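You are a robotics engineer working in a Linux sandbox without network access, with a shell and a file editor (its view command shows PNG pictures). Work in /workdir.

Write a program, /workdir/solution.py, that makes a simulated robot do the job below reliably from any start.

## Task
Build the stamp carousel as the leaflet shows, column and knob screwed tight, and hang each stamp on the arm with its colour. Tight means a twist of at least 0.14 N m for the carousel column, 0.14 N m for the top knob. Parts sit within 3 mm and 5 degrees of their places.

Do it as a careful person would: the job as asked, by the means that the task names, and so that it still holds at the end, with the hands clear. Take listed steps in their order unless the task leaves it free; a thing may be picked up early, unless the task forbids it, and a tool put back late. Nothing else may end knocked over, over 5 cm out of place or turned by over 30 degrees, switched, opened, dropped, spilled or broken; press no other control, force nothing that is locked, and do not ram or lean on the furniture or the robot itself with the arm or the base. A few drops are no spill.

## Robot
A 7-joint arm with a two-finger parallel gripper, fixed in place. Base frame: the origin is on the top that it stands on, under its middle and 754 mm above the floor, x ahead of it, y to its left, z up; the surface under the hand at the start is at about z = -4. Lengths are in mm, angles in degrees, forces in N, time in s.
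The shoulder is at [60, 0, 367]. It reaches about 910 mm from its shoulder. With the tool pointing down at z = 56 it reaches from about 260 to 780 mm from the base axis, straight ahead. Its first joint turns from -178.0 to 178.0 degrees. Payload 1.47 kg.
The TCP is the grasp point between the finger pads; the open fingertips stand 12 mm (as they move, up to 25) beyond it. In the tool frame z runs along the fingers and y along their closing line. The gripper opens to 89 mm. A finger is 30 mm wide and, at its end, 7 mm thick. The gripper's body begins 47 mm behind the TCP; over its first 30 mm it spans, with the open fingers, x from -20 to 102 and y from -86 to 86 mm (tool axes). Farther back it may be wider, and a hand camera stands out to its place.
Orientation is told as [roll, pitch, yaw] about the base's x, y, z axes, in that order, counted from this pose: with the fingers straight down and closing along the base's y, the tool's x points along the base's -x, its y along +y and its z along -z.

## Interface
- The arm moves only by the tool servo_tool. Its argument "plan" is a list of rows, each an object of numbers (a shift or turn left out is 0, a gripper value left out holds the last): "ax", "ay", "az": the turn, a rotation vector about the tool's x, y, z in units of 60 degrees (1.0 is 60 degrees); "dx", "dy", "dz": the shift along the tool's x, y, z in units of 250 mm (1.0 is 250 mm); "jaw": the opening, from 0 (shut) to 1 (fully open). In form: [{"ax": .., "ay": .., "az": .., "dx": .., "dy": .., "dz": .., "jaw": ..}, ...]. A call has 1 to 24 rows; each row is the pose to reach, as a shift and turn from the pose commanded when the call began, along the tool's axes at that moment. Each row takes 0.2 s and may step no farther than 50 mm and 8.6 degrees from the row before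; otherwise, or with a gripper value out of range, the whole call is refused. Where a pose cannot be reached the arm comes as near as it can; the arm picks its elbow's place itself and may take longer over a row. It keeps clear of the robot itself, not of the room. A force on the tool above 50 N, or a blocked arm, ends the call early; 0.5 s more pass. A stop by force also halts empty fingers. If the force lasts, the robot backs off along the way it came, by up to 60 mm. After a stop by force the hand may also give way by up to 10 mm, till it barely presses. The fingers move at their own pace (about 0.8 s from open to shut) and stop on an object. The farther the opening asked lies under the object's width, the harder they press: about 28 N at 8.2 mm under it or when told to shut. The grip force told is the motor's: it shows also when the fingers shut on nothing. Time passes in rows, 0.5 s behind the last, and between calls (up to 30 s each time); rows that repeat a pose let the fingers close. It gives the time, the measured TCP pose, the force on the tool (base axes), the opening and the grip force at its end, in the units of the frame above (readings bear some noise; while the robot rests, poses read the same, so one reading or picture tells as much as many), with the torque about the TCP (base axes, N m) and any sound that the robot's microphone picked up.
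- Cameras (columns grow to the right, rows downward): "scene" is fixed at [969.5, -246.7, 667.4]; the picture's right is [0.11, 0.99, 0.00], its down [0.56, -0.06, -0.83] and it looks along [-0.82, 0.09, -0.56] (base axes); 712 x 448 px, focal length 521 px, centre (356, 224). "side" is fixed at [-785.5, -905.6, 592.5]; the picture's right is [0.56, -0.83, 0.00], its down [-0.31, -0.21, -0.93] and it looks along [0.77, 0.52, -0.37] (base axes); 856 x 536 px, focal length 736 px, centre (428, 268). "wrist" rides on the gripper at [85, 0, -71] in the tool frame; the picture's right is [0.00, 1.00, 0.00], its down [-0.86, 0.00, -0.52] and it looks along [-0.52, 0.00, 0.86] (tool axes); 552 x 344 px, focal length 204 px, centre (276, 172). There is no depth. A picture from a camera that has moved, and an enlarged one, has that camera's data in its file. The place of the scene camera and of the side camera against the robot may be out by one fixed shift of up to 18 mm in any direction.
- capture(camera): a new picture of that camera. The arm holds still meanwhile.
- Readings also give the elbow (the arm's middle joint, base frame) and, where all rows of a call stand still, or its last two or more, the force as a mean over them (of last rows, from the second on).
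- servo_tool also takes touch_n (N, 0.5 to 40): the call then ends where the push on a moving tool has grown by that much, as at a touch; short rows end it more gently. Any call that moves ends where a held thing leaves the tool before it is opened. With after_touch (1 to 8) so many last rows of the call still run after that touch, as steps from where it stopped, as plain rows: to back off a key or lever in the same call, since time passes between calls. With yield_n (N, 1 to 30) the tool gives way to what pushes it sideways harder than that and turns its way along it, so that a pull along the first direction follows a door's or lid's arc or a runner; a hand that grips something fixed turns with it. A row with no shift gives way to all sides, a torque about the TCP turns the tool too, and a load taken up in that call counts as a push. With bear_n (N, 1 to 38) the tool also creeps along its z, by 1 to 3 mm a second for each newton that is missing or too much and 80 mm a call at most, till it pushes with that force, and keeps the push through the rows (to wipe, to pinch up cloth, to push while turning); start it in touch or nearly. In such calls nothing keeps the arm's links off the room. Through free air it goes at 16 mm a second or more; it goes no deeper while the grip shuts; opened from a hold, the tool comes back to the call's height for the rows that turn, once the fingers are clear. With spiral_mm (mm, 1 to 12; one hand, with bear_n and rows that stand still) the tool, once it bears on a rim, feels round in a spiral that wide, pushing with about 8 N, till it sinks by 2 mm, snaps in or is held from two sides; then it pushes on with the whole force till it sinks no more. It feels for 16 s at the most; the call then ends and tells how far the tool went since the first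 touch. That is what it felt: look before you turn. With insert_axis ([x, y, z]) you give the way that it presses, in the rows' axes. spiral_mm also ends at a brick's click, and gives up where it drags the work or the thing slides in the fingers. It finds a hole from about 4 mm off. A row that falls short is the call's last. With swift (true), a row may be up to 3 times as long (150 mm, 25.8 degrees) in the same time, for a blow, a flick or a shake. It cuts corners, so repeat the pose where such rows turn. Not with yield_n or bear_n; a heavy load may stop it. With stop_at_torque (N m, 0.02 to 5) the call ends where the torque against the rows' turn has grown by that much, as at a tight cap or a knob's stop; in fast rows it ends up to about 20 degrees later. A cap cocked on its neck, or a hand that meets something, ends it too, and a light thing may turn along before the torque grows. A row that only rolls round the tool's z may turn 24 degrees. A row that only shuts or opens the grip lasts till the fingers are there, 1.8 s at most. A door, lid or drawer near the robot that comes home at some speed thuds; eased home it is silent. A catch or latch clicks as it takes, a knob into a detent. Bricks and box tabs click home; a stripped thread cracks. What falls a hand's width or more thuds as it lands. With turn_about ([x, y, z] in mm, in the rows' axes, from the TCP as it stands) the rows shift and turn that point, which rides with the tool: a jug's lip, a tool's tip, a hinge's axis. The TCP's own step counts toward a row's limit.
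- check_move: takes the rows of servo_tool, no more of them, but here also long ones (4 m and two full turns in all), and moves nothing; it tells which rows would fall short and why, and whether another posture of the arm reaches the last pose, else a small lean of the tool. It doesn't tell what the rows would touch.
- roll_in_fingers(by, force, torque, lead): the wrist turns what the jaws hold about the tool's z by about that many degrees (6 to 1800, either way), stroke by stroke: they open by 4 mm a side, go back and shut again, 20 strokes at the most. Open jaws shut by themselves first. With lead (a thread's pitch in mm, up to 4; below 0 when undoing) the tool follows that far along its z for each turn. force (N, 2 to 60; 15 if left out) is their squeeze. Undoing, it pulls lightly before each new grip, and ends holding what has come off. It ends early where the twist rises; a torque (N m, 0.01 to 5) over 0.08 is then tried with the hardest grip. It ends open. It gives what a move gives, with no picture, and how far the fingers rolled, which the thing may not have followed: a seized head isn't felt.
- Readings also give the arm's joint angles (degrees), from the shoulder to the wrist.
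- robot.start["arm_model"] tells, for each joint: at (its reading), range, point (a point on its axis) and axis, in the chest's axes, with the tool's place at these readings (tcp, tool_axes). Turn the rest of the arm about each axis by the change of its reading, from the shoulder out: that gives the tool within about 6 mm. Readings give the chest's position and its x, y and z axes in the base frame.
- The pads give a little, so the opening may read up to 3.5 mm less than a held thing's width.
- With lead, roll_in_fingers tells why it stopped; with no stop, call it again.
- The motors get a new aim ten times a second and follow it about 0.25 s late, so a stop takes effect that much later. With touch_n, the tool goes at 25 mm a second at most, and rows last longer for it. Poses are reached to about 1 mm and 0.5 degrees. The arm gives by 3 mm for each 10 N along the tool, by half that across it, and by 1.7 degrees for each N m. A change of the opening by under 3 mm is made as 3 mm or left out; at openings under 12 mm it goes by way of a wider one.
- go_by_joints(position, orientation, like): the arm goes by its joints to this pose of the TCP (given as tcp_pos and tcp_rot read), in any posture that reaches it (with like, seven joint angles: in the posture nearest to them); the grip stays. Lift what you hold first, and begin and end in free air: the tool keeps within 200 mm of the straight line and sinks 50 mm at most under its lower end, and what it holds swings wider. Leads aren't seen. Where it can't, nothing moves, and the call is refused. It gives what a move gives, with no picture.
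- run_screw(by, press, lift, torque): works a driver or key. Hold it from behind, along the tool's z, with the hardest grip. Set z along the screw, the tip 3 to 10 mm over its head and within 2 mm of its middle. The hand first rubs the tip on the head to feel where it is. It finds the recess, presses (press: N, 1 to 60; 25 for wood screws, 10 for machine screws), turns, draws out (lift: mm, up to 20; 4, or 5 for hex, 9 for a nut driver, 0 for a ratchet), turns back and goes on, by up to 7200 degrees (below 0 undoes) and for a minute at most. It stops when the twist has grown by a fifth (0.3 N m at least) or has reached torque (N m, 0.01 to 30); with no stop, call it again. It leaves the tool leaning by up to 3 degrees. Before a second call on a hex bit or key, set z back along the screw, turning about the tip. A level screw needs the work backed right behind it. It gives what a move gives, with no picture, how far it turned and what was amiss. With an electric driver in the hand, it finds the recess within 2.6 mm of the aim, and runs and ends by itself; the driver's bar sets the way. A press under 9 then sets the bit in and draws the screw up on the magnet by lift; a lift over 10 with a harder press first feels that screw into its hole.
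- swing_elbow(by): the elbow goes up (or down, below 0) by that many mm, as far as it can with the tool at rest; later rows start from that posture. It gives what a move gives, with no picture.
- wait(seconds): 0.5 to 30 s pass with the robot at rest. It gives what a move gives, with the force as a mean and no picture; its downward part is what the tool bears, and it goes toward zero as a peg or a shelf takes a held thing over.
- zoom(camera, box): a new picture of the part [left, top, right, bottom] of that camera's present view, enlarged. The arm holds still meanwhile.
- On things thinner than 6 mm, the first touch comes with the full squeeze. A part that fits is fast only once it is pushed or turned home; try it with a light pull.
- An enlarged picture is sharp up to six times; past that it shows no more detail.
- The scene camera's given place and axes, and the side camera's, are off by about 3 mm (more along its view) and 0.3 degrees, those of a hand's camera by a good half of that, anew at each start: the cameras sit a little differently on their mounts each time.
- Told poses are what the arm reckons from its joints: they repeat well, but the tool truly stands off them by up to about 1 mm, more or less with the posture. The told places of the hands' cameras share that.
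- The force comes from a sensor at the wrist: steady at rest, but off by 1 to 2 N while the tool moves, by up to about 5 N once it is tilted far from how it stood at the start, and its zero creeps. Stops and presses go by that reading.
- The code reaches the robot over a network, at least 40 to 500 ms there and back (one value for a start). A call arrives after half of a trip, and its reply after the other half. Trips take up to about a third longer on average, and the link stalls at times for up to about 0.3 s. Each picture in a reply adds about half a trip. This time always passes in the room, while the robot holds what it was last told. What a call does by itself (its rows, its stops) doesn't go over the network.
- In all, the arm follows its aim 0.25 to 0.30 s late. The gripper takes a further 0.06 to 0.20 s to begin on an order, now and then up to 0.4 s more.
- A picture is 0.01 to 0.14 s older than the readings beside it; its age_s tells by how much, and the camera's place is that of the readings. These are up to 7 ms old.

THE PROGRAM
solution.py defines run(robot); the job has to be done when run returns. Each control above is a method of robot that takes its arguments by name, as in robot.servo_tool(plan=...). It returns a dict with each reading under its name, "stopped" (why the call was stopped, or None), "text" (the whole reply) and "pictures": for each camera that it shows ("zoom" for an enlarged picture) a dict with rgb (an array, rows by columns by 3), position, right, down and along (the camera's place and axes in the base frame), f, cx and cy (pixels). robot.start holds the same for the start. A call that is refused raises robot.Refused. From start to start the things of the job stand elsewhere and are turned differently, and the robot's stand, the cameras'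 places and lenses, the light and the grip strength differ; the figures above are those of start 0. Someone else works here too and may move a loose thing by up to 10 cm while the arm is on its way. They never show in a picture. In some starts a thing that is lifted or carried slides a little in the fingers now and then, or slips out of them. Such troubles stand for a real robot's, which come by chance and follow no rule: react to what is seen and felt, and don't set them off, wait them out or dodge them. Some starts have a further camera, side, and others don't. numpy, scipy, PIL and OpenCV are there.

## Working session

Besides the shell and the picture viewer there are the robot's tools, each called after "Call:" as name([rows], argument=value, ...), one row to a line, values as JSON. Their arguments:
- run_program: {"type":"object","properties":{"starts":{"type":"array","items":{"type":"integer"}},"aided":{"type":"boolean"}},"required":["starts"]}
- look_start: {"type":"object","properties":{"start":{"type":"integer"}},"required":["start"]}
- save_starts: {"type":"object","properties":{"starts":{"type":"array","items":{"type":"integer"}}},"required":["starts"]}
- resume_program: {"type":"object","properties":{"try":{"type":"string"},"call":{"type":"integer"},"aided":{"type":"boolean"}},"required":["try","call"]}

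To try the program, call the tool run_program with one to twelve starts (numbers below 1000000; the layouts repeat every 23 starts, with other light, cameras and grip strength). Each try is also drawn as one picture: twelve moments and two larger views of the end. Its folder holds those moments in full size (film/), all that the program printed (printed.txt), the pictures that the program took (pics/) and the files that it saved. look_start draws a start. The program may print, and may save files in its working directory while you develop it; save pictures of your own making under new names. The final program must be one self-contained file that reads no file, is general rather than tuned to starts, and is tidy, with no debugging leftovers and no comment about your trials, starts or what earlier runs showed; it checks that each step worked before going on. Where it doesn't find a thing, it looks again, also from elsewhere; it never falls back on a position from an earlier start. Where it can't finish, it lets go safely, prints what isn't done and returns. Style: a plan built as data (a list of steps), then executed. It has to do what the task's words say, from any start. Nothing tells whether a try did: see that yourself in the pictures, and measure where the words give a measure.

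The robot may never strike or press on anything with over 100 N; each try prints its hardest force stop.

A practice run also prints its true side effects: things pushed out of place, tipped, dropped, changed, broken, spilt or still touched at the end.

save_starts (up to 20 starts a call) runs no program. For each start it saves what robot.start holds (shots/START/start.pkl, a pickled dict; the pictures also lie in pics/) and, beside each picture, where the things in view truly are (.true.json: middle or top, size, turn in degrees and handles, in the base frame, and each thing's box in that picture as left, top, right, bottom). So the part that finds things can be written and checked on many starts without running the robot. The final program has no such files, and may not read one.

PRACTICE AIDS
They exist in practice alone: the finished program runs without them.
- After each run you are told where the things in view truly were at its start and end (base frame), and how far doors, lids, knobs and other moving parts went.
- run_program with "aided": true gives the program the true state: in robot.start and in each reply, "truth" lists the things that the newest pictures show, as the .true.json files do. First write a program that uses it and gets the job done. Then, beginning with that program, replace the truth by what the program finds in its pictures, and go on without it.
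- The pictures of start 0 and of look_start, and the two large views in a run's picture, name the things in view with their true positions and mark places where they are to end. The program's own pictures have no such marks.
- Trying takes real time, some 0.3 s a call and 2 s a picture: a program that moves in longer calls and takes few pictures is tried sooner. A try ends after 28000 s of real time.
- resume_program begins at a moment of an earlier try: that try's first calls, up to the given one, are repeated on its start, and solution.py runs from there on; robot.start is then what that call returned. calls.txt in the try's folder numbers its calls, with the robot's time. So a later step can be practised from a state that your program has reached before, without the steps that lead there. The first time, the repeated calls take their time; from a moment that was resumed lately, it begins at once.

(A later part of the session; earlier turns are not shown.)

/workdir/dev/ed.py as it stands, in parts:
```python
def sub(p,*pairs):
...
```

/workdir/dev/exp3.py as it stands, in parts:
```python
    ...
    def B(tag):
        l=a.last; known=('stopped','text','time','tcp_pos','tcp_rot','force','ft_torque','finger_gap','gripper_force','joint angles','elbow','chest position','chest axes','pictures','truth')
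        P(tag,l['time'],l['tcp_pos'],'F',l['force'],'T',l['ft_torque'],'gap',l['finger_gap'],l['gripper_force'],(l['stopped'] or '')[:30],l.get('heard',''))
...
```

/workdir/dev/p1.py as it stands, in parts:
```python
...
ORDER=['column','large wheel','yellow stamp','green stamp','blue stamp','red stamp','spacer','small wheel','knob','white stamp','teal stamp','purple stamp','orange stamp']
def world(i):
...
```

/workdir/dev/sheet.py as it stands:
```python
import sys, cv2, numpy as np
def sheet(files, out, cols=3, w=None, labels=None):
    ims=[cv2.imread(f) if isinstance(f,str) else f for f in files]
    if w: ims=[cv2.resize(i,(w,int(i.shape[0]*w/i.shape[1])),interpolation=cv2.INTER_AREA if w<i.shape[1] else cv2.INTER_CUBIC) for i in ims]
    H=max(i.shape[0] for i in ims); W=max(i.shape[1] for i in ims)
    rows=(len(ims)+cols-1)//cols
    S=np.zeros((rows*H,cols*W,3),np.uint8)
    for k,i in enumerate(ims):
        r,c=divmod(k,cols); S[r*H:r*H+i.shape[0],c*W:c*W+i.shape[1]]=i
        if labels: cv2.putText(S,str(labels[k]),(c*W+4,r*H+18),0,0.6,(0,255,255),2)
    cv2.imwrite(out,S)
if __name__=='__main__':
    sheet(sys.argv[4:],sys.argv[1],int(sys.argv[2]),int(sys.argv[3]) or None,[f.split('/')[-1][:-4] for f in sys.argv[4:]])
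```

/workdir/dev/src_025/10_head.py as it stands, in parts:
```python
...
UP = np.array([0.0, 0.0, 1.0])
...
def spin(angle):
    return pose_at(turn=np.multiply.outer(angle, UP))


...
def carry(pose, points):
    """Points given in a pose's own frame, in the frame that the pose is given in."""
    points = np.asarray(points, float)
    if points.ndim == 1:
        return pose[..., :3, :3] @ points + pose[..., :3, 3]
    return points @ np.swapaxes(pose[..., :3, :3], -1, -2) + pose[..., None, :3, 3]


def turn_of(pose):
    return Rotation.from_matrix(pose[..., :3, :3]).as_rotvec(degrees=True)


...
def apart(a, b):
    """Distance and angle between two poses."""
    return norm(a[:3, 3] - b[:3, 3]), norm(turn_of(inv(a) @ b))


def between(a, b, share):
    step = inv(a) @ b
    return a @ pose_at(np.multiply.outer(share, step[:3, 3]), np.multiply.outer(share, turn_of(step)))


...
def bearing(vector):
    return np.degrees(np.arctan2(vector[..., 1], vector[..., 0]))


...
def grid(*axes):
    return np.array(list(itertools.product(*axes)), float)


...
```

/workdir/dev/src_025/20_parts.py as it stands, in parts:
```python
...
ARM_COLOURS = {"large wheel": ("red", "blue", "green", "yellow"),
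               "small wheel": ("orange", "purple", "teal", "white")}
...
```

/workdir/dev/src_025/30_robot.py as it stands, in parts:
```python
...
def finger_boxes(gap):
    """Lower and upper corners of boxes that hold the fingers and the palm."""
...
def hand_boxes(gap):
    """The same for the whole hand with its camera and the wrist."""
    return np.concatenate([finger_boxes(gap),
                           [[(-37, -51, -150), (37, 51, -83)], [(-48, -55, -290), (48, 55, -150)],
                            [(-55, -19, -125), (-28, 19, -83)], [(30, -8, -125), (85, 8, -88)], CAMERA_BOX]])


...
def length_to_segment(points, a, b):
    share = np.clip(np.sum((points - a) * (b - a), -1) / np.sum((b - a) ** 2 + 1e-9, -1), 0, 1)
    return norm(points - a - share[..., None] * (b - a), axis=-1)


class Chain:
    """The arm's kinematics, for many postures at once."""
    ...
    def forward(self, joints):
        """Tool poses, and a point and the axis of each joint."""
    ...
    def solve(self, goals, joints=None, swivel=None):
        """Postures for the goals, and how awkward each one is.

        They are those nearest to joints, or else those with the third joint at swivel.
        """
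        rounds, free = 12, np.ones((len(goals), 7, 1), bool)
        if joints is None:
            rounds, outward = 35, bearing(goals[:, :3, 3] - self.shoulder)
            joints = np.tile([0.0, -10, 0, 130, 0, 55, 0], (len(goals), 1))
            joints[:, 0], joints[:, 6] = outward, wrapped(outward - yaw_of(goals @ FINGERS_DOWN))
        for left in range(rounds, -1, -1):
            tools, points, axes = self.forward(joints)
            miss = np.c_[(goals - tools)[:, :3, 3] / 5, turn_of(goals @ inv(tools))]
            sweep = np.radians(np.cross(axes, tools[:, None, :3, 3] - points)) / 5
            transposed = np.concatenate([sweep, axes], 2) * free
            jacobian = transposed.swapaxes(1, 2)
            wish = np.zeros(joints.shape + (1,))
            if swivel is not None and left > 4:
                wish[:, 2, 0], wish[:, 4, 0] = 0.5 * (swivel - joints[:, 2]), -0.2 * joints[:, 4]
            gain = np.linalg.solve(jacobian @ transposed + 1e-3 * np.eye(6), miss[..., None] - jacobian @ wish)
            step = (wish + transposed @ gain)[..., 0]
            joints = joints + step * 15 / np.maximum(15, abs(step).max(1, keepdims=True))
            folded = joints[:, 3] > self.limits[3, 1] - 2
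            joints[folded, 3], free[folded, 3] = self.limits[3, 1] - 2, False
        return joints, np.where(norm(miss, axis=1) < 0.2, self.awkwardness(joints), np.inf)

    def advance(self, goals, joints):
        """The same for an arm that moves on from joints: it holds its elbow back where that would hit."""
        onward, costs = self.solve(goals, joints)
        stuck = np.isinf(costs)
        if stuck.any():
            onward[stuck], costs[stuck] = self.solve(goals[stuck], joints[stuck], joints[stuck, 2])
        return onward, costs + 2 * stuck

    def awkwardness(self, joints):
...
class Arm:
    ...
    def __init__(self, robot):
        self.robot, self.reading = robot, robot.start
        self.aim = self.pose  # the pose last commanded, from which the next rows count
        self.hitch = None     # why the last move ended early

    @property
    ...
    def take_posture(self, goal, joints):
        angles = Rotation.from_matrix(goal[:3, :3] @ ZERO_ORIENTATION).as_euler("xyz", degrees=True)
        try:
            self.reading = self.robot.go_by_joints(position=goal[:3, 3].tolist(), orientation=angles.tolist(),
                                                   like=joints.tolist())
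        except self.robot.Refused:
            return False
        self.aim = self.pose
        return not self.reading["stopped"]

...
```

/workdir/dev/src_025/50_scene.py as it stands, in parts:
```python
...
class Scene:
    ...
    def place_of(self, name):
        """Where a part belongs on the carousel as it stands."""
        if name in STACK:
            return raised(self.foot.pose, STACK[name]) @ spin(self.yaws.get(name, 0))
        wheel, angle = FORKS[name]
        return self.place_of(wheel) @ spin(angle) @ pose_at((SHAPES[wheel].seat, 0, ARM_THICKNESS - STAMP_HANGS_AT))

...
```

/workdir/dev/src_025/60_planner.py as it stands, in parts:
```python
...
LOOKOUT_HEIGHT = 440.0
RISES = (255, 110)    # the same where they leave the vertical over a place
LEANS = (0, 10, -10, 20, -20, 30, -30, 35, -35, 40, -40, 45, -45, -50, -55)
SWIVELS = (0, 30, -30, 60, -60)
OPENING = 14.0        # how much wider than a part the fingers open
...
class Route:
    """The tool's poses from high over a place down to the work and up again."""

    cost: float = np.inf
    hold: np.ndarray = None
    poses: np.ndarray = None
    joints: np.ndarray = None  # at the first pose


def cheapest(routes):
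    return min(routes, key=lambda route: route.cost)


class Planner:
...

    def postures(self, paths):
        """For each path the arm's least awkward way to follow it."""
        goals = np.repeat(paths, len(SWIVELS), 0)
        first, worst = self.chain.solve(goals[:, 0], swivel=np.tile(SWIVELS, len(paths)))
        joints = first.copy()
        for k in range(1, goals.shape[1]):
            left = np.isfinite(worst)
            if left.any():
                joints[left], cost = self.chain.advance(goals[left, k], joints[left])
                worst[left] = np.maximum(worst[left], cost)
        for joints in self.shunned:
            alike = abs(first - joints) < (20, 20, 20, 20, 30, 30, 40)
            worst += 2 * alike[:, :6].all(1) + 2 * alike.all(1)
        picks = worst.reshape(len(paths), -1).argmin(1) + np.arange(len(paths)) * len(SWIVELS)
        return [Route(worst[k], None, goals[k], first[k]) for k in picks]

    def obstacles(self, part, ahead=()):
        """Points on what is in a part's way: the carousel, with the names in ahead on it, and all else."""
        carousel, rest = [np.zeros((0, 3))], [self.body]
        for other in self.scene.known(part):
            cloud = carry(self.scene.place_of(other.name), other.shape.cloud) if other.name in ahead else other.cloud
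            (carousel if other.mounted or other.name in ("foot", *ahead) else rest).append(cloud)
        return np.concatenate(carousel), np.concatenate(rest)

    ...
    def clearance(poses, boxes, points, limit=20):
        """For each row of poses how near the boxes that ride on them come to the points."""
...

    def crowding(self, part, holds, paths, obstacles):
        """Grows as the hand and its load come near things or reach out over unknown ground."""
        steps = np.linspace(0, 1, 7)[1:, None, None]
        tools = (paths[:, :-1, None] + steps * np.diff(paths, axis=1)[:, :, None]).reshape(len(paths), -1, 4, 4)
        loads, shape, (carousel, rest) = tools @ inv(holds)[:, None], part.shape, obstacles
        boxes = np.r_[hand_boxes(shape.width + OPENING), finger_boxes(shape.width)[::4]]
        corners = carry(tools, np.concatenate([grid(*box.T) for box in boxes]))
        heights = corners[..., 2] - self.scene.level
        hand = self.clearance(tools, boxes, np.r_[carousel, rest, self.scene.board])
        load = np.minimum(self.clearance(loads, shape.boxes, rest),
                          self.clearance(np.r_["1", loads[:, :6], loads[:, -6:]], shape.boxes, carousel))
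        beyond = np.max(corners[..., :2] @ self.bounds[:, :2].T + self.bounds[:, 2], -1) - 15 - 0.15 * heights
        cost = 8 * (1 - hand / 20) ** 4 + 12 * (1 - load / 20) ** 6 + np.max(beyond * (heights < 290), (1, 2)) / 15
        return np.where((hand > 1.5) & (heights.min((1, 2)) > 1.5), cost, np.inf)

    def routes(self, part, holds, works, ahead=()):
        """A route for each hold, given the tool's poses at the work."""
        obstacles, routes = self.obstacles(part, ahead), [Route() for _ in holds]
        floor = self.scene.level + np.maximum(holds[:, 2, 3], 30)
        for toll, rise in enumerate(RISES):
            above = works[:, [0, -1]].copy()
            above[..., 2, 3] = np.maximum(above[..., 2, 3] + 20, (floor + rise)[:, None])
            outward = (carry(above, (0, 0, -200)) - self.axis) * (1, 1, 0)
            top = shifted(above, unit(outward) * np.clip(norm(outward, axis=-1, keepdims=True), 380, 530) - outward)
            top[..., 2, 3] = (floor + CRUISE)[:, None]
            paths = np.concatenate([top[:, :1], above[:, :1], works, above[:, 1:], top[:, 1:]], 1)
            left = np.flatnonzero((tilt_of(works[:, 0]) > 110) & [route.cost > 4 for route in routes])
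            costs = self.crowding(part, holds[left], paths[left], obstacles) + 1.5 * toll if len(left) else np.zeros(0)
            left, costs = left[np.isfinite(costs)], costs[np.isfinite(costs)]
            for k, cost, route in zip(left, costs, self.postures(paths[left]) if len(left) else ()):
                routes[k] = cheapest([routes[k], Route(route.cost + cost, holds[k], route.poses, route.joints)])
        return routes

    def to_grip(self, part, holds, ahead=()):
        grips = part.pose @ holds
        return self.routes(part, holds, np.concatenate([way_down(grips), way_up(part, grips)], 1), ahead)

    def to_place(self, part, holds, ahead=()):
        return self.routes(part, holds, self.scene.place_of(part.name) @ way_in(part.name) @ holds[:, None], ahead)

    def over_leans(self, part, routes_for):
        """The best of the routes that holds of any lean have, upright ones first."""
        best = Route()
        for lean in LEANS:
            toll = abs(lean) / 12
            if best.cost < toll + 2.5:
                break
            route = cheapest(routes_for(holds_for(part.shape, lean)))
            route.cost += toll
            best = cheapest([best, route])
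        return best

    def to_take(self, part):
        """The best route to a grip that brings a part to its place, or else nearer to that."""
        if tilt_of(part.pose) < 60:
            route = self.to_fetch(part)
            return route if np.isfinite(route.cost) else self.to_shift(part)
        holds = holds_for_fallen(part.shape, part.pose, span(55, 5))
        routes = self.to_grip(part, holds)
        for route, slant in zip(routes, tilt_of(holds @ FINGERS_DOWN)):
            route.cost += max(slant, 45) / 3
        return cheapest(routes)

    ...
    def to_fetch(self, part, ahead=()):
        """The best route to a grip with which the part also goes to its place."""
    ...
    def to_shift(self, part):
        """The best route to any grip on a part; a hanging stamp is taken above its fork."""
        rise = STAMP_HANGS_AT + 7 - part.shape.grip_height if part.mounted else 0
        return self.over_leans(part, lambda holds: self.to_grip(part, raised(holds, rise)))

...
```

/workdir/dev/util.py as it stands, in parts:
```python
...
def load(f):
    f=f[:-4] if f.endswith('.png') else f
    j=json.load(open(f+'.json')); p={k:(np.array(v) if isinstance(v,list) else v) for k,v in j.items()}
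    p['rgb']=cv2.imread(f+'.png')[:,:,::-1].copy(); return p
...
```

```bash
cd /workdir/dev && cat > ik1.py <<'E'
from v import *
import re
def moves(d):
    st=pickle.load(open(d+'/s0.pkl','rb'))['start']; ch=Chain(st); out=[]; last=None
    for l in open(d+'/log.txt'):
        m=re.search(r'#(\d+) (servo|go_by|wait) t .* gap \S+ (\[.*?\])',l)
        if not m: continue
        j=np.array(eval(m[3]),float)
        if m[2]=='servo' and last is not None and 'STOP' not in l:
            a,b=ch.forward(np.array([last,j]))[0]
            if apart(a,b)[0]>50: out.append((d[-11:],int(m[1]),last,j,a,b))
        last=j
    return ch,out
if __name__=='__main__':
  st=pickle.load(open('/workdir/shots/0/start.pkl','rb')); ch=Chain(st)
  t,p,a=ch.forward(np.zeros((1,7))); print(p[0].round(),a[0].round(2),t[0].round(1),ch.limits.T)
  A=[]
  for d in sorted(glob.glob('/workdir/runs/02[45]_*')):
    ch,out=moves(d)
    j0=np.array([o[2] for o in out]); j1=np.array([o[3] for o in out])
    g=np.array([between(o[4],o[5],np.linspace(0,1,13)[1:]) for o in out])
    j=j0.copy()
    for k in range(12): j,_=ch.solve(g[:,k],j)
    jj,_=ch.advance(g[:,-1],j0.copy())
    for o,x,y in zip(out,j,jj): A.append((abs(x-o[3]).max(),abs(y-o[3]).max(),o[0],o[1],o[2],o[3],x.round(),y.round()))
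  e=np.array([a[:2] for a in A]); print(len(e),np.quantile(e,[.5,.8,.9,.95,.99],axis=0).T)
  for a in sorted(A,key=lambda a:-a[1])[:14]: print(a[2],a[3],*[x.astype(int).tolist() for x in a[4:]])
E
python ik1.py | sed 's/, /,/g'
```

```text
[[  60.    0.  367.]
 [  60.    0.  367.]
 [  60.    0.  660.]
 [ 113.    0.  660.]
 [  35.    0. 1003.]
 [  35.    0. 1003.]
 [ -41.    0. 1100.]] [[ 0.  0.  1.]
 [ 0.  1. -0.]
 [ 0. -0.  1.]
 [ 0.  1.  0.]
 [-0. -0.  1.]
 [ 0.  1.  0.]
 [-0. -0.  1.]] [[  -1.    -0.    -0.   -40.8]
 [   0.    -1.    -0.     0. ]
 [  -0.    -0.     1.  1249.4]
 [   0.     0.     0.     1. ]] [[-175. -116. -175.   -3. -175.  -95. -175.]
 [ 175.  118.  175.  181.  175.  178.  175.]]
2173 [[ 0.58  1.59  2.4   3.17  6.75]
 [ 0.62  1.69  2.62  3.49 12.22]]
025_start33 226 [96,-22,-63,172,-47,27,39] [136,-38,-112,164,-90,34,68] [199,-11,-166,168,-57,2,49] [72,10,-8,168,59,2,-35]
025_start33 317 [96,-22,-62,172,-46,27,68] [137,-36,-113,164,-89,33,98] [193,-12,-162,167,-63,4,83] [60,10,0,171,39,0,10]
025_start43 367 [-86,-13,36,146,-6,-5,15] [-85,59,41,144,19,-70,-37] [-189,-56,142,147,-4,-61,39] [-182,-60,136,147,-7,-62,48]
025_start43 354 [-76,-18,27,143,8,16,3] [-175,-61,117,140,-42,-50,76] [-195,-40,143,145,-19,-38,38] [-73,40,33,143,33,-42,-31]
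025_start43 373 [-82,61,39,142,19,-75,-37] [-140,7,108,126,105,-24,-96] [-95,-13,52,144,37,-5,-22] [-97,-14,55,143,44,-5,-27]
025_start33 372 [71,-15,-30,174,-23,20,-61] [61,10,-1,170,40,-1,-105] [58,10,0,171,31,-2,-99] [53,9,-4,172,3,-2,-79]
025_start33 202 [70,-15,-29,174,-23,20,8] [67,10,-6,169,47,2,-41] [64,10,-4,169,44,2,-39] [51,9,3,172,19,0,-20]
025_start43 383 [-98,29,72,90,148,-69,-88] [-111,49,85,105,174,-90,-108] [-111,49,85,105,174,-90,-108] [-109,74,106,107,157,-96,-80]
025_start43 374 [-140,7,108,126,105,-24,-96] [-111,50,86,106,174,-92,-111] [-111,49,85,106,175,-92,-112] [-108,74,106,108,159,-97,-84]
/024_start9 412 [39,-18,-1,136,1,53,-7] [34,8,12,166,29,-4,-28] [33,8,12,167,22,-4,-23] [31,8,9,167,5,-4,-10]
025_start43 395 [-106,65,73,127,157,-66,-107] [-104,58,94,105,168,-88,-93] [-104,53,89,105,172,-87,-99] [-100,79,111,107,153,-94,-70]
025_start33 375 [61,10,-1,170,40,-1,-105] [87,-17,-51,173,-38,22,-51] [81,-15,-43,174,-32,21,-55] [71,-14,-30,174,-23,19,-61]
025_start43 381 [-107,64,62,130,153,-57,-111] [-111,51,87,106,173,-92,-110] [-111,50,86,106,173,-92,-111] [-110,69,102,107,162,-96,-90]
024_start40 283 [-13,-32,-49,126,-24,78,-14] [-21,-54,-75,174,-70,56,9] [-33,-36,-58,176,-53,39,-2] [-33,-36,-58,176,-53,38,-2]
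```

```bash
cd /workdir && grep -E "STEP|route|HOLD|HUNG|fit.*(large wheel|foot) q" runs/025_start33/log.txt | sed 's/  */ /g' | cut -c1-130 | head -40; cd dev; python p1.py 10
```

```text
 0 STEP find parts
 13 fit #12 large wheel q 0.13 [-404. -199.4 -3.6] tilt 0.1 yaw 86.5 E [-625. -378.4 5.4] tt 0 ty -62.0
 20 fit #13 large wheel q 0.10 [-251.6 -315.5 -4.2] tilt 0.0 yaw 60.9 E [-472.6 -494.5 4.8] tt 0 ty -62.0
 25 fit #14 large wheel q 0.11 [-343.7 -225.3 -3.8] tilt 0.0 yaw 65.4 E [-564.7 -404.3 5.2] tt 0 ty -62.0
 31 fit #15 large wheel q 0.13 [-121.6 -301.2 -3.6] tilt 0.0 yaw 3.1 E [-342.6 -480.2 5.4] tt 0 ty -62.0
 38 fit #18 foot q 0.87 [240.3 -21.1 -7.8] tilt 0.1 yaw 0.2 E [0.3 1.8 1.2] tt 0
 44 fit #21 large wheel q 0.12 [ 334.5 -219.8 -6.9] tilt 0.0 yaw 41.9 E [ 113.5 -398.8 2.1] tt 0 ty -62.0
 48 fit #22 large wheel q 0.17 [ 650.6 -454.6 -6.9] tilt 0.0 yaw 87.4 E [ 429.6 -633.5 2.1] tt 0 ty -62.0
 54 fit #23 large wheel q 0.09 [ 651.3 -546.3 -7.8] tilt 0.0 yaw 2.0 E [ 430.3 -725.3 1.2] tt 0 ty -62.0
 61 fit #24 large wheel q 0.13 [ 667.9 -402.5 -8.1] tilt 0.0 yaw 2.7 E [ 446.9 -581.5 0.9] tt 0 ty -62.0
 70 fit #27 large wheel q 0.37 [ 374.1 -192.4 -6.5] tilt 0.0 yaw 28.0 E [ 153.1 -371.4 2.5] tt 0 ty -62.0
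 78 fit #28 large wheel q 0.18 [ 654.4 -578.9 -8.5] tilt 0.0 yaw 2.9 E [ 433.4 -757.9 0.5] tt 0 ty -62.0
 84 fit #29 large wheel q 0.13 [ 649.3 -485.9 -7.4] tilt 0.0 yaw 3.0 E [ 428.3 -664.9 1.6] tt 0 ty -62.0
 90 fit #30 large wheel q 0.13 [ 649.3 -486.1 -7.5] tilt 0.0 yaw 3.1 E [ 428.3 -665.1 1.5] tt 0 ty -62.0
 96 fit #31 large wheel q 0.16 [ 651.9 -536. -7.7] tilt 0.0 yaw 2.9 E [ 430.9 -715. 1.3] tt 0 ty -62.0
 109 fit #36 large wheel q 0.96 [219.3 181.2 -10.9] tilt 0.1 yaw 28.2 E [-1.7 2.2 -1.9] tt 0 ty -62.0
 285 STEP screw on column
 288 route column cost 2.1 lean 10 [ 73. -15. -0. 103. 2. 102. 13.]
 302 fit #50 large wheel q 0.96 [220. 178.6 -11.2] tilt 0.1 yaw -61.9 E [-1. -0.4 -2.2] tt 0 ty -62.0
 316 fit #62 foot q 0.94 [238.4 -23. -8.8] tilt 0.0 yaw 0.0 E [-1.6 -0. 0.2] tt 0
 319 fit #63 large wheel q 0.95 [219. 179.6 -11.8] tilt 0.2 yaw -61.9 E [-1.9 0.6 -2.8] tt 0 ty -62.0
 328 HOLD column [-0.03 -0.06 2.92] turn [ 0.02 -0.1 0.08] q 0.72 E [-1.2 -0.5 -1.2] tt 0
 329 fit #69 foot q 1.00 [239.6 -23.1 -8.5] tilt 0.1 yaw 0.0 E [-0.5 -0.1 0.5] tt 0
 341 STEP tighten column
 343 route column cost 6.2 lean -0 [ -7. -18. 0. 113. -0. 86. -127.]
 427 STEP slide on large wheel
 431 route large wheel cost 13.3 lean 30 [ 41. -11. -0. 126. 6. 94. 12.]
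 435 fit #141 foot q 1.00 [238.7 -23. -9. ] tilt 0.1 yaw 0.0 E [-1.3 -1. 0. ] tt 0
 439 fit #145 large wheel q 0.92 [220. 178.9 -10.6] tilt 0.1 yaw -61.9 E [-1. -0.1 -1.6] tt 0 ty -62.0
 443 fit #147 large wheel q 0.89 [220.1 178.8 -10.2] tilt 0.1 yaw -61.9 E [-0.9 -0.2 -1.2] tt 0 ty -62.0
 450 fit #152 foot q 0.99 [239. -23.1 -8.5] tilt 0.0 yaw 0.0 E [-1. -1.1 0.5] tt 0
 455 fit #156 large wheel q 0.82 [241.5 -21.5 223.1] tilt 0.7 yaw -51.5 E [-0.5 -0.4 -0.9] tt 1 ty -51.0
 455 HOLD large wheel [-0.23 -0.03 0.09] turn [-0.11 -0.35 0.16] q 0.82 E [-0.5 -0.4 -0.9] tt 1 ty -51.0
 456 fit #157 foot q 1.00 [239.3 -22.9 -8.5] tilt 0.0 yaw -0.0 E [-0.7 -0.9 0.5] tt 0
 474 fit #164 large wheel q 0.81 [238.9 -23. 84.4] tilt 0.1 yaw -51.5 E [-1.1 -1. -1.6] tt 0 ty -52.0
 477 fit #165 large wheel q 0.82 [238.7 -23.1 84.3] tilt 0.3 yaw -51.5 E [-1.2 -1.1 -1.7] tt 0 ty -52.0
 477 STEP hang yellow stamp
 489 route yellow stamp cost 2.0 lean -0 [ -54. 10. 0. 96. 0. 73. -115.]
 507 route yellow stamp cost 0.3 lean -0 [ 48. -19. -0. 128. -0. 71. 8.]
 513 fit #184 foot q 0.99 [239.1 -22.9 -9.2] tilt 0.1 yaw -0.0 E [-0.8 -0.9 -0.2] tt 0
10 r182 az-7 yaw 45 52s col 2/10 T6 lar 15/30 yel XX gre 5/30 blu 3/0 red 4/10 spa 4/10 sma 3/10 kno 4/0 T5 whi 5/10 tea 6/20 pur 1/0 ora 5/10 82s
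```

```bash
cd /workdir/dev && cat ed.py p4.py && cat > e.py <<'E'
from ed import sub
sub('30','''        rounds, free = 12, np.ones((len(goals), 7, 1), bool)
        if joints is None:
            rounds, outward = 35, bearing(goals[:, :3, 3] - self.shoulder)''','''        rounds, stages, free = 14, 11, np.ones((len(goals), 7, 1), bool)
        if joints is None:
            rounds, stages, outward = 35, 1, bearing(goals[:, :3, 3] - self.shoulder)''',
'''turn_of(goals @ inv(tools))]
''','''turn_of(goals @ inv(tools))] / max(1, stages + left - rounds)
''')
E
python e.py && python ik1.py | sed 's/, /,/g' | tail -16
```

```text
def sub(p,*pairs):
    import glob
    p=glob.glob('/workdir/src/%s*'%p)[0] if p[0].isdigit() else p
    s=open(p).read()
    for a,b in zip(pairs[::2],pairs[1::2]):
        if isinstance(a,tuple):
            i=s.index(a[0]); j=s.index(a[1],i+1) if a[1] else len(s); s=s[:i]+b+s[j:]
        else:
            assert s.count(a)==1,(p,a,s.count(a))
            s=s.replace(a,b)
    open(p,'w').write(s)
from p1 import *
i=int(sys.argv[1]); rng=np.random.default_rng(i)
for name in sys.argv[2:]:
    name=[n for n in ORDER if n.startswith(name)][0]
    sc,pl=world(i); sc.yaws=dict.fromkeys(ARM_COLOURS,bearing(sc.foot.middle-pl.axis)+45)
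    for n in ORDER[:ORDER.index(name)]: p=sc.parts[n]; p.quality=1; p.mounted=True; p.pose=sc.place_of(n)
    p=sc.parts[name]; home=p.middle; S=p.shape.stances([t for t in p.shape.tilts if t>60]); around=np.concatenate([*pl.obstacles(p),sc.board])
    while True:
        p.pose=shifted(S[rng.integers(len(S))],(*(home[:2]+rng.normal(0,60,2)),sc.level))
        if pl.clearance(p.pose[None,None],p.shape.boxes,around)[0]>1: break
    t0=time.time(); o=['%s r%.0f rel%.0f:'%(name[:6],norm((p.middle-pl.axis)[:2]),wrapped(bearing(p.pose[:3,2])-bearing(p.middle-pl.axis)))]
    for k in range(4):
        r=pl.to_take(p)
        if np.isinf(r.cost): o.append('XX'); break
        o.append('take %.0f/%.0f'%(r.cost,tilt_of(r.hold@FINGERS_DOWN)))
        c=cheapest(pl.to_place(p,spin(np.arange(0,360,15))@r.hold)).cost
        if np.isfinite(c): o.append('place %.0f'%c); break
        s=pl.to_set_down(p,r.hold)
        if np.isinf(s.cost): o.append('noset'); break
        p.pose=s.poses[3]@inv(s.hold); o.append('set %.0f tilt%.0f'%(s.cost,tilt_of(p.pose)))
    print(*o,'%.0fs'%(time.time()-t0),flush=True)
2173 [[0.57 1.56 2.43 3.22 7.04]
 [0.58 1.58 2.41 3.18 8.91]]
025_start33 226 [96,-22,-63,172,-47,27,39] [136,-38,-112,164,-90,34,68] [199,-11,-166,168,-57,2,49] [78,11,-13,167,63,3,-38]
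025_start33 317 [96,-22,-62,172,-46,27,68] [137,-36,-113,164,-89,33,98] [192,-12,-161,167,-63,4,83] [71,10,-8,169,53,2,0]
025_start43 367 [-86,-13,36,146,-6,-5,15] [-85,59,41,144,19,-70,-37] [-188,-56,141,147,-4,-61,41] [-171,-74,123,146,-13,-64,69]
025_start43 373 [-82,61,39,142,19,-75,-37] [-140,7,108,126,105,-24,-96] [-95,-13,52,144,36,-5,-21] [-95,-13,53,143,39,-5,-23]
025_start43 374 [-140,7,108,126,105,-24,-96] [-111,50,86,106,174,-92,-111] [-111,50,86,106,174,-92,-111] [-102,89,119,110,150,-104,-67]
025_start43 354 [-76,-18,27,143,8,16,3] [-175,-61,117,140,-42,-50,76] [-194,-40,142,145,-20,-38,39] [-195,-40,144,145,-19,-38,37]
025_start43 383 [-98,29,72,90,148,-69,-88] [-111,49,85,105,174,-90,-108] [-111,49,85,105,174,-90,-108] [-106,82,112,108,152,-99,-72]
025_start43 381 [-107,64,62,130,153,-57,-111] [-111,51,87,106,173,-92,-110] [-111,50,87,106,173,-92,-111] [-106,81,112,109,155,-100,-77]
025_start43 395 [-106,65,73,127,157,-66,-107] [-104,58,94,105,168,-88,-93] [-104,53,89,105,172,-87,-99] [-97,85,116,108,149,-97,-63]
025_start33 372 [71,-15,-30,174,-23,20,-61] [61,10,-1,170,40,-1,-105] [56,9,0,171,27,-2,-95] [55,9,0,172,20,-2,-91]
024_start40 283 [-13,-32,-49,126,-24,78,-14] [-21,-54,-75,174,-70,56,9] [-33,-36,-58,176,-53,39,-2] [-33,-36,-58,176,-53,39,-2]
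025_start33 375 [61,10,-1,170,40,-1,-105] [87,-17,-51,173,-38,22,-51] [78,-15,-39,174,-29,20,-57] [74,-14,-34,174,-25,19,-59]
025_start33 89 [-7,-64,-1,177,-1,67,-127] [22,-64,-47,181,-48,63,-97] [34,-78,-61,179,-62,78,-87] [34,-78,-61,179,-61,78,-87]
025_start33 205 [68,10,-6,169,47,2,-41] [83,-17,-45,173,-32,22,14] [73,-15,-32,174,-22,20,8] [72,-15,-31,174,-22,20,7]
```

```bash
cd /workdir/dev && cat > ik2.py <<'E'
from v import *
import re
A=[]
for d in sorted(glob.glob('/workdir/runs/02[45]_*')):
    S=pickle.load(open(d+'/s1.pkl','rb')); ch=Chain(S['start']); foot=S['parts']['foot'][0][:3,3]; B=S['rest'][3]
    J=[(int(m[1]),eval(m[3])) for l in open(d+'/log.txt') if (m:=re.search(r'#(\d+) (servo|go_by|wait) t .* gap \S+ (\[.*?\])',l))]
    t,p,a=ch.forward(np.array([j for _,j in J],float))
    pts=np.linspace(p[:,3],p[:,4],8)
    dist=length_to_segment(pts,foot,foot+215*UP).min(0); k=dist.argmin()
    h=pts[...,2]-50-foot[2]
    bey=((np.max(pts[...,:2]@B[:,:2].T+B[:,2],-1)+35-0.15*h)*(h<290)).max(0); q=bey.argmax()
    print(d[-11:],'column %.0f #%d'%(dist[k],J[k][0]),p[k,4].round(),' beyond %.0f #%d'%(bey[q],J[q][0]),p[q,4].round())
    if d.endswith('025_start43'):
        k=[n for n,_ in J].index(335); print('   335',dist[k],bey[k],p[k,3],p[k,4],p[k,6],foot)
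E
python ik2.py
```

```text
024_start25 column 123 #562 [ 318. -131.  321.]  beyond 10 #393 [143. 291. 271.]
024_start27 column 150 #396 [ 311. -398.  275.]  beyond 92 #79 [319. 369. 335.]
024_start28 column 175 #254 [460. -35. 379.]  beyond -0 #1 [452. -71. 683.]
024_start35 column 131 #323 [ 198. -271.  276.]  beyond -0 #1 [ 295. -289.  681.]
024_start36 column 128 #363 [ 301. -331.  281.]  beyond -0 #1 [392. -66. 684.]
024_start37 column 132 #337 [ 250. -197.  279.]  beyond 18 #375 [379. 268. 272.]
024_start38 column 146 #339 [ 371. -126.  279.]  beyond -0 #1 [256. 199. 685.]
024_start39 column 133 #330 [ 288. -213.  269.]  beyond -0 #1 [ 231. -307.  688.]
024_start40 column 168 #256 [ 179. -223.  367.]  beyond 61 #547 [  49. -614.  269.]
024_start41 column 152 #353 [ 346. -192.  278.]  beyond -0 #1 [406.  11. 688.]
024_start42 column 126 #314 [ 336. -240.  312.]  beyond 32 #216 [ 126. -618.  276.]
/024_start9 column 92 #666 [ 533. -336.  186.]  beyond -0 #1 [403. -50. 687.]
025_start28 column 157 #577 [ 379. -177.  306.]  beyond -0 #1 [452. -71. 683.]
025_start31 column 133 #201 [254. 194. 279.]  beyond -0 #1 [372.  81. 690.]
025_start33 column 161 #317 [244. 107. 304.]  beyond -0 #1 [ 197. -220.  685.]
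025_start38 column 139 #341 [ 364. -123.  271.]  beyond -0 #1 [256. 199. 685.]
025_start40 column 145 #509 [ 119. -258.  301.]  beyond -0 #1 [  76. -422.  685.]
025_start42 column 120 #234 [ 335. -239.  306.]  beyond -0 #1 [ 222. -270.  685.]
025_start43 column 54 #335 [ 251. -128.  170.]  beyond -0 #1 [ 348. -252.  686.]
   335 54.103973712296394 -0.0 [320.82 142.93 382.12] [ 250.79 -127.78  169.6 ] [ 345.65 -188.81  119.92] [311.87 -24.51  -8.53]
025_start44 column 107 #324 [ 209. -305.  276.]  beyond -0 #1 [ 105. -281.  686.]
025_start45 column 159 #188 [ 179. -110.  316.]  beyond -0 #1 [271. 206. 688.]
/025_start9 column 104 #258 [ 554. -348.  206.]  beyond -0 #1 [403. -50. 687.]
```

```bash
cd /workdir/dev && cat > e.py <<'E'
from ed import sub
sub('30','''        return onward, costs + 2 * stuck
''','''        swing = abs(onward - joints)[:, 2]
        return onward, costs + 2 * stuck + np.maximum(swing - 25, 0) / 8
''',
'''        self.aim = self.pose
        return not self.reading["stopped"]
''','''        self.aim, self.hitch = self.pose, self.reading["stopped"]
        return not self.hitch
''',
'''        except self.robot.Refused:
            return False
''','''        except self.robot.Refused:
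            self.hitch = None
            return False
''')
sub('60','''RISES = (255, 110)    # the same where they leave the vertical over a place
''','''RISES = (255, 110)    # the same where they leave the vertical over a place
CARRY_HEIGHTS = (90, 135, 255)  # the same for a load that goes straight to the carousel
''',
'''    joints: np.ndarray = None  # at the first pose
''','''    joints: np.ndarray = None  # at the first pose
    shortcut: tuple = ()       # the tool's poses on a low way that stands in for the first two
''',
('    def postures(self, paths):','    def obstacles('),'''    def postures(self, paths, carousel=None, joints=None):
        """For each path the arm's least awkward way to follow it, starting from joints if they are given."""
        if joints is None:
            goals = np.repeat(paths, len(SWIVELS), 0)
            first, worst = self.chain.solve(goals[:, 0], swivel=np.tile(SWIVELS, len(paths)))
        else:
            goals, first, worst = paths, np.tile(joints, (len(paths), 1)), np.zeros(len(paths))
        joints = first.copy()
        for k in range(1, goals.shape[1]):
            left = np.isfinite(worst)
            if left.any():
                joints[left], cost = self.chain.advance(goals[left, k], joints[left])
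                worst[left] = np.maximum(worst[left], cost + self.forearm_crowding(joints[left], carousel))
        for joints in self.shunned:
            alike = abs(first - joints) < (20, 20, 20, 20, 30, 30, 40)
            worst += 2 * alike[:, :6].all(1) + 2 * alike.all(1)
        picks = worst.reshape(len(paths), -1).argmin(1) + np.arange(0, len(goals), len(goals) // len(paths))
        return [Route(worst[k], None, goals[k], first[k]) for k in picks]

''',
('    def crowding(self','    def routes('),'''    def overreach(self, points):
        """Grows as points lie out over unknown ground, low enough to meet something there."""
        heights = points[..., 2] - self.scene.level
        beyond = np.max(points[..., :2] @ self.bounds[:, :2].T + self.bounds[:, 2], -1) - 15 - 0.15 * heights
        return np.maximum(beyond, 0) * (heights < 290) / 15

    def forearm_crowding(self, joints, carousel):
        """Grows as the forearm comes near the carousel or reaches out over unknown ground."""
        elbow, wrist = self.chain.forward(joints)[1][:, 3:5].swapaxes(0, 1)
        room = (length_to_segment(carousel[::4, None], elbow, wrist).min(0, initial=999) - 65) / 30
        overreach = self.overreach(np.linspace(elbow, wrist, 5) - 35 * UP).max(0)
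        return np.where(room > 0, 4 * np.clip(1 - room, 0, 1) ** 2 + overreach, np.inf)

    def crowding(self, part, holds, paths, obstacles):
        """The same for the hand and its load, which meets the carousel in the middle of its path."""
        steps = np.linspace(0, 1, 7)[1:, None, None]
        tools = (paths[:, :-1, None] + steps * np.diff(paths, axis=1)[:, :, None]).reshape(len(paths), -1, 4, 4)
        loads, shape, (carousel, rest) = tools @ inv(holds)[:, None], part.shape, obstacles
        boxes = np.r_[hand_boxes(shape.width + OPENING), finger_boxes(shape.width)[::4]]
        corners = carry(tools, np.concatenate([grid(*box.T) for box in boxes]))
        hand = self.clearance(tools, boxes, np.r_[carousel, rest, self.scene.board])
        load = np.minimum(self.clearance(loads, shape.boxes, rest),
                          self.clearance(np.r_["1", loads[:, :6], loads[:, -6:]], shape.boxes, carousel))
        cost = 8 * (1 - hand / 20) ** 4 + 12 * (1 - load / 20) ** 6 + self.overreach(corners).max((1, 2))
        return np.where((hand > 1.5) & (corners[..., 2].min((1, 2)) > self.scene.level + 1.5), cost, np.inf)

''',
'''self.postures(paths[left]) if len(left) else ()):''','''self.postures(paths[left], obstacles[0]) if len(left) else ()):''',
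'''    def over_leans(''','''    def to_carry(self, part, leads, routes, joints=None):
        """The routes with shortcuts, straight and as low as can be, from the ends of the tool's ways in leads."""
        (carousel, rest), carries = self.obstacles(part), [Route() for _ in routes]
        holds, works = np.array([route.hold for route in routes]), np.array([route.poses[2:] for route in routes])
        for toll, height in enumerate(CARRY_HEIGHTS):
            ends = np.stack([leads[:, -1], works[:, 0]], 1)
            ends[..., 2, 3] = np.maximum(works[:, 0, 2, 3], self.scene.level + holds[:, 2, 3] + height)[:, None]
            shortcuts = np.array([between(start, end, np.linspace(0, 1, 7)) for start, end in ends])
            paths = np.concatenate([leads, shortcuts, works], 1)
            left = np.flatnonzero([route.cost > 4 for route in carries])
            open_ways = np.concatenate([leads[:, -1:], shortcuts, works[:, :1]], 1)
            costs = self.crowding(part, holds[left], open_ways[left], (carousel[:0], np.r_[carousel, rest])) + toll if len(left) else np.zeros(0)
            left, costs = left[costs < 8], costs[costs < 8]
            for k, cost, way in zip(left, costs, self.postures(paths[left], carousel, joints) if len(left) else ()):
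                route = Route(way.cost + cost, holds[k], routes[k].poses, way.joints, tuple(shortcuts[k]))
                carries[k] = cheapest([carries[k], route])
        return carries

    def to_fetch_directly(self, part, route):
        """Of the grips with the lean of a route, the one from which the part is best carried straight on."""
        holds = spin(np.arange(0, 360, 90 if part.shape.seat else 15)) @ route.hold
        takes, places = self.to_grip(part, holds), self.to_place(part, holds)
        pairs = zip(takes, places) if part.shape.seat else itertools.product(takes, sorted(places, key=lambda r: r.cost)[:3])
        pairs = [(take, place) for take, place in pairs if take.cost + place.cost < route.cost + 3]
        takes, places = zip(*pairs)
        carries = self.to_carry(part, np.array([take.poses[:-2] for take in takes]), places)
        direct = cheapest(Route(take.cost + place.cost + way.cost, take.hold, take.poses, way.joints)
                          for take, place, way in zip(takes, places, carries))
        return direct if np.isfinite(direct.cost) else route

    def over_leans(''',
'''            return route if np.isfinite(route.cost) else self.to_shift(part)''','''            return self.to_fetch_directly(part, route) if np.isfinite(route.cost) else self.to_shift(part)''')
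E
python e.py && cat > p5.py <<'E'
from p1 import *
import os
Y=pickle.load(open('yaws.pkl','rb')) if os.path.exists('yaws.pkl') else {}
for i in map(int,sys.argv[1:]):
    sc,pl=world(i); t0=time.time(); d=sc.foot.middle-pl.axis
    sc.yaws=dict.fromkeys(ARM_COLOURS,bearing(d)+45); row=[]
    for n in ORDER:
        p=sc.parts[n]
        if p.quality:
            r=pl.to_fetch(p)
            if r.cost<99:
                r2=pl.to_fetch_directly(p,r)
                j=r2.joints[None].copy()
                for g in r2.poses[1:-2]: j,_=pl.chain.advance(g[None],j)
                places=pl.to_place(p,spin([0] if p.shape.seat else np.arange(0,360,15))@r2.hold)
                best=cheapest(places); places=[q for q in places if q.cost<best.cost+3]
                c=pl.to_carry(p,np.tile(r2.poses[-3],(len(places),1,1,1)),places,j[0])
                k=np.argmin([a.cost+b.cost for a,b in zip(c,places)])
                row.append('%s %.0f/%.0f'%(n[:3],best.cost,c[k].cost)+('h%.0f'%(c[k].shortcut[0][2,3]-c[k].hold[2,3]-sc.level) if c[k].cost<99 else ''))
            else: row.append(n[:3]+' XX')
        p.quality=1; p.mounted=True; p.pose=sc.place_of(n)
    print(i,'r%.0f'%(norm(d[:2])),' '.join(row),'%.0fs'%(time.time()-t0),flush=True)
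E
(OMP_NUM_THREADS=1 python p5.py 0 2 4 9 10 > a.txt &  OMP_NUM_THREADS=1 python p5.py 16 17 19 20 22 > b.txt; wait); cat a.txt b.txt
```

```text
0 r230 col 2/2h90 lar 2/1h231 yel 2/3h90 gre 4/4h135 blu 2/4h255 red 2/4h135 spa 4/1h230 sma 2/1h230 kno 2/3h232 whi 2/3h161 tea 3/4h161 pur 3/5h255 ora 2/5h255 50s
2 r231 col 1/2h135 lar 3/2h230 yel 2/3h90 gre 4/6h135 blu 2/4h135 red 2/5h135 spa 4/2h230 sma 2/4h230 kno 1/6h232 whi 2/2h161 tea 2/3h161 pur 2/4h255 ora 1/3h255 52s
4 r338 col 0/2h90 lar 4/1h231 yel 1/2h90 gre 2/3h90 blu 2/3h135 red 5/5h90 spa 3/1h230 sma 1/1h230 kno 1/4h232 whi 1/1h161 tea 2/5h255 pur 2/4h255 ora 1/3h255 51s
9 r423 col 0/2h90 lar 2/1h231 yel 1/3h135 gre 3/4h135 blu 1/inf red 3/2h90 spa 3/1h230 sma 2/0h230 kno 1/2h232 whi 4/2h161 tea 1/3h255 pur 1/3h255 ora 1/2h161 51s
10 r182 col 1/1h90 lar 2/1h230 yel 2/4h90 gre XX blu 2/3h135 red 2/8h255 spa 3/1h230 sma 2/1h230 kno 1/3h232 whi 1/2h161 tea 4/5h161 pur 3/4h255 ora 2/3h255 52s
16 r205 col 2/2h90 lar 2/1h230 yel 2/3h90 gre XX blu 3/6h255 red 1/inf spa 4/1h230 sma 3/2h230 kno 2/3h232 whi 2/2h161 tea 3/4h255 pur 3/4h255 ora 2/5h255 54s
17 r277 col 2/2h90 lar 4/3h231 yel 1/3h135 gre 4/8h90 blu 3/inf red 4/7h255 spa 4/1h230 sma 2/2h230 kno 2/3h232 whi 1/2h161 tea 2/3h161 pur 2/5h255 ora 1/4h255 49s
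19 r299 col 1/1h90 lar 6/7h231 yel 1/3h90 gre 3/3h90 blu 1/4h255 red 2/5h255 spa 3/1h230 sma 2/1h230 kno 1/2h232 whi 1/1h161 tea 2/4h255 pur 2/5h255 ora 1/3h255 39s
20 r252 col 1/1h90 lar 2/1h231 yel 1/2h90 gre 3/6h255 blu 3/4h135 red 2/4h135 spa 3/1h230 sma 2/1h230 kno 1/3h232 whi 1/4h161 tea 2/2h161 pur 1/3h255 ora 1/3h255 42s
22 r201 col 2/2h90 lar 2/1h231 yel 2/3h135 gre 2/4h90 blu 2/5h255 red 4/11h255 spa 3/1h230 sma 3/2h230 kno 1/3h232 whi 1/2h161 tea 3/3h161 pur 2/5h255 ora 2/4h255 60s
```

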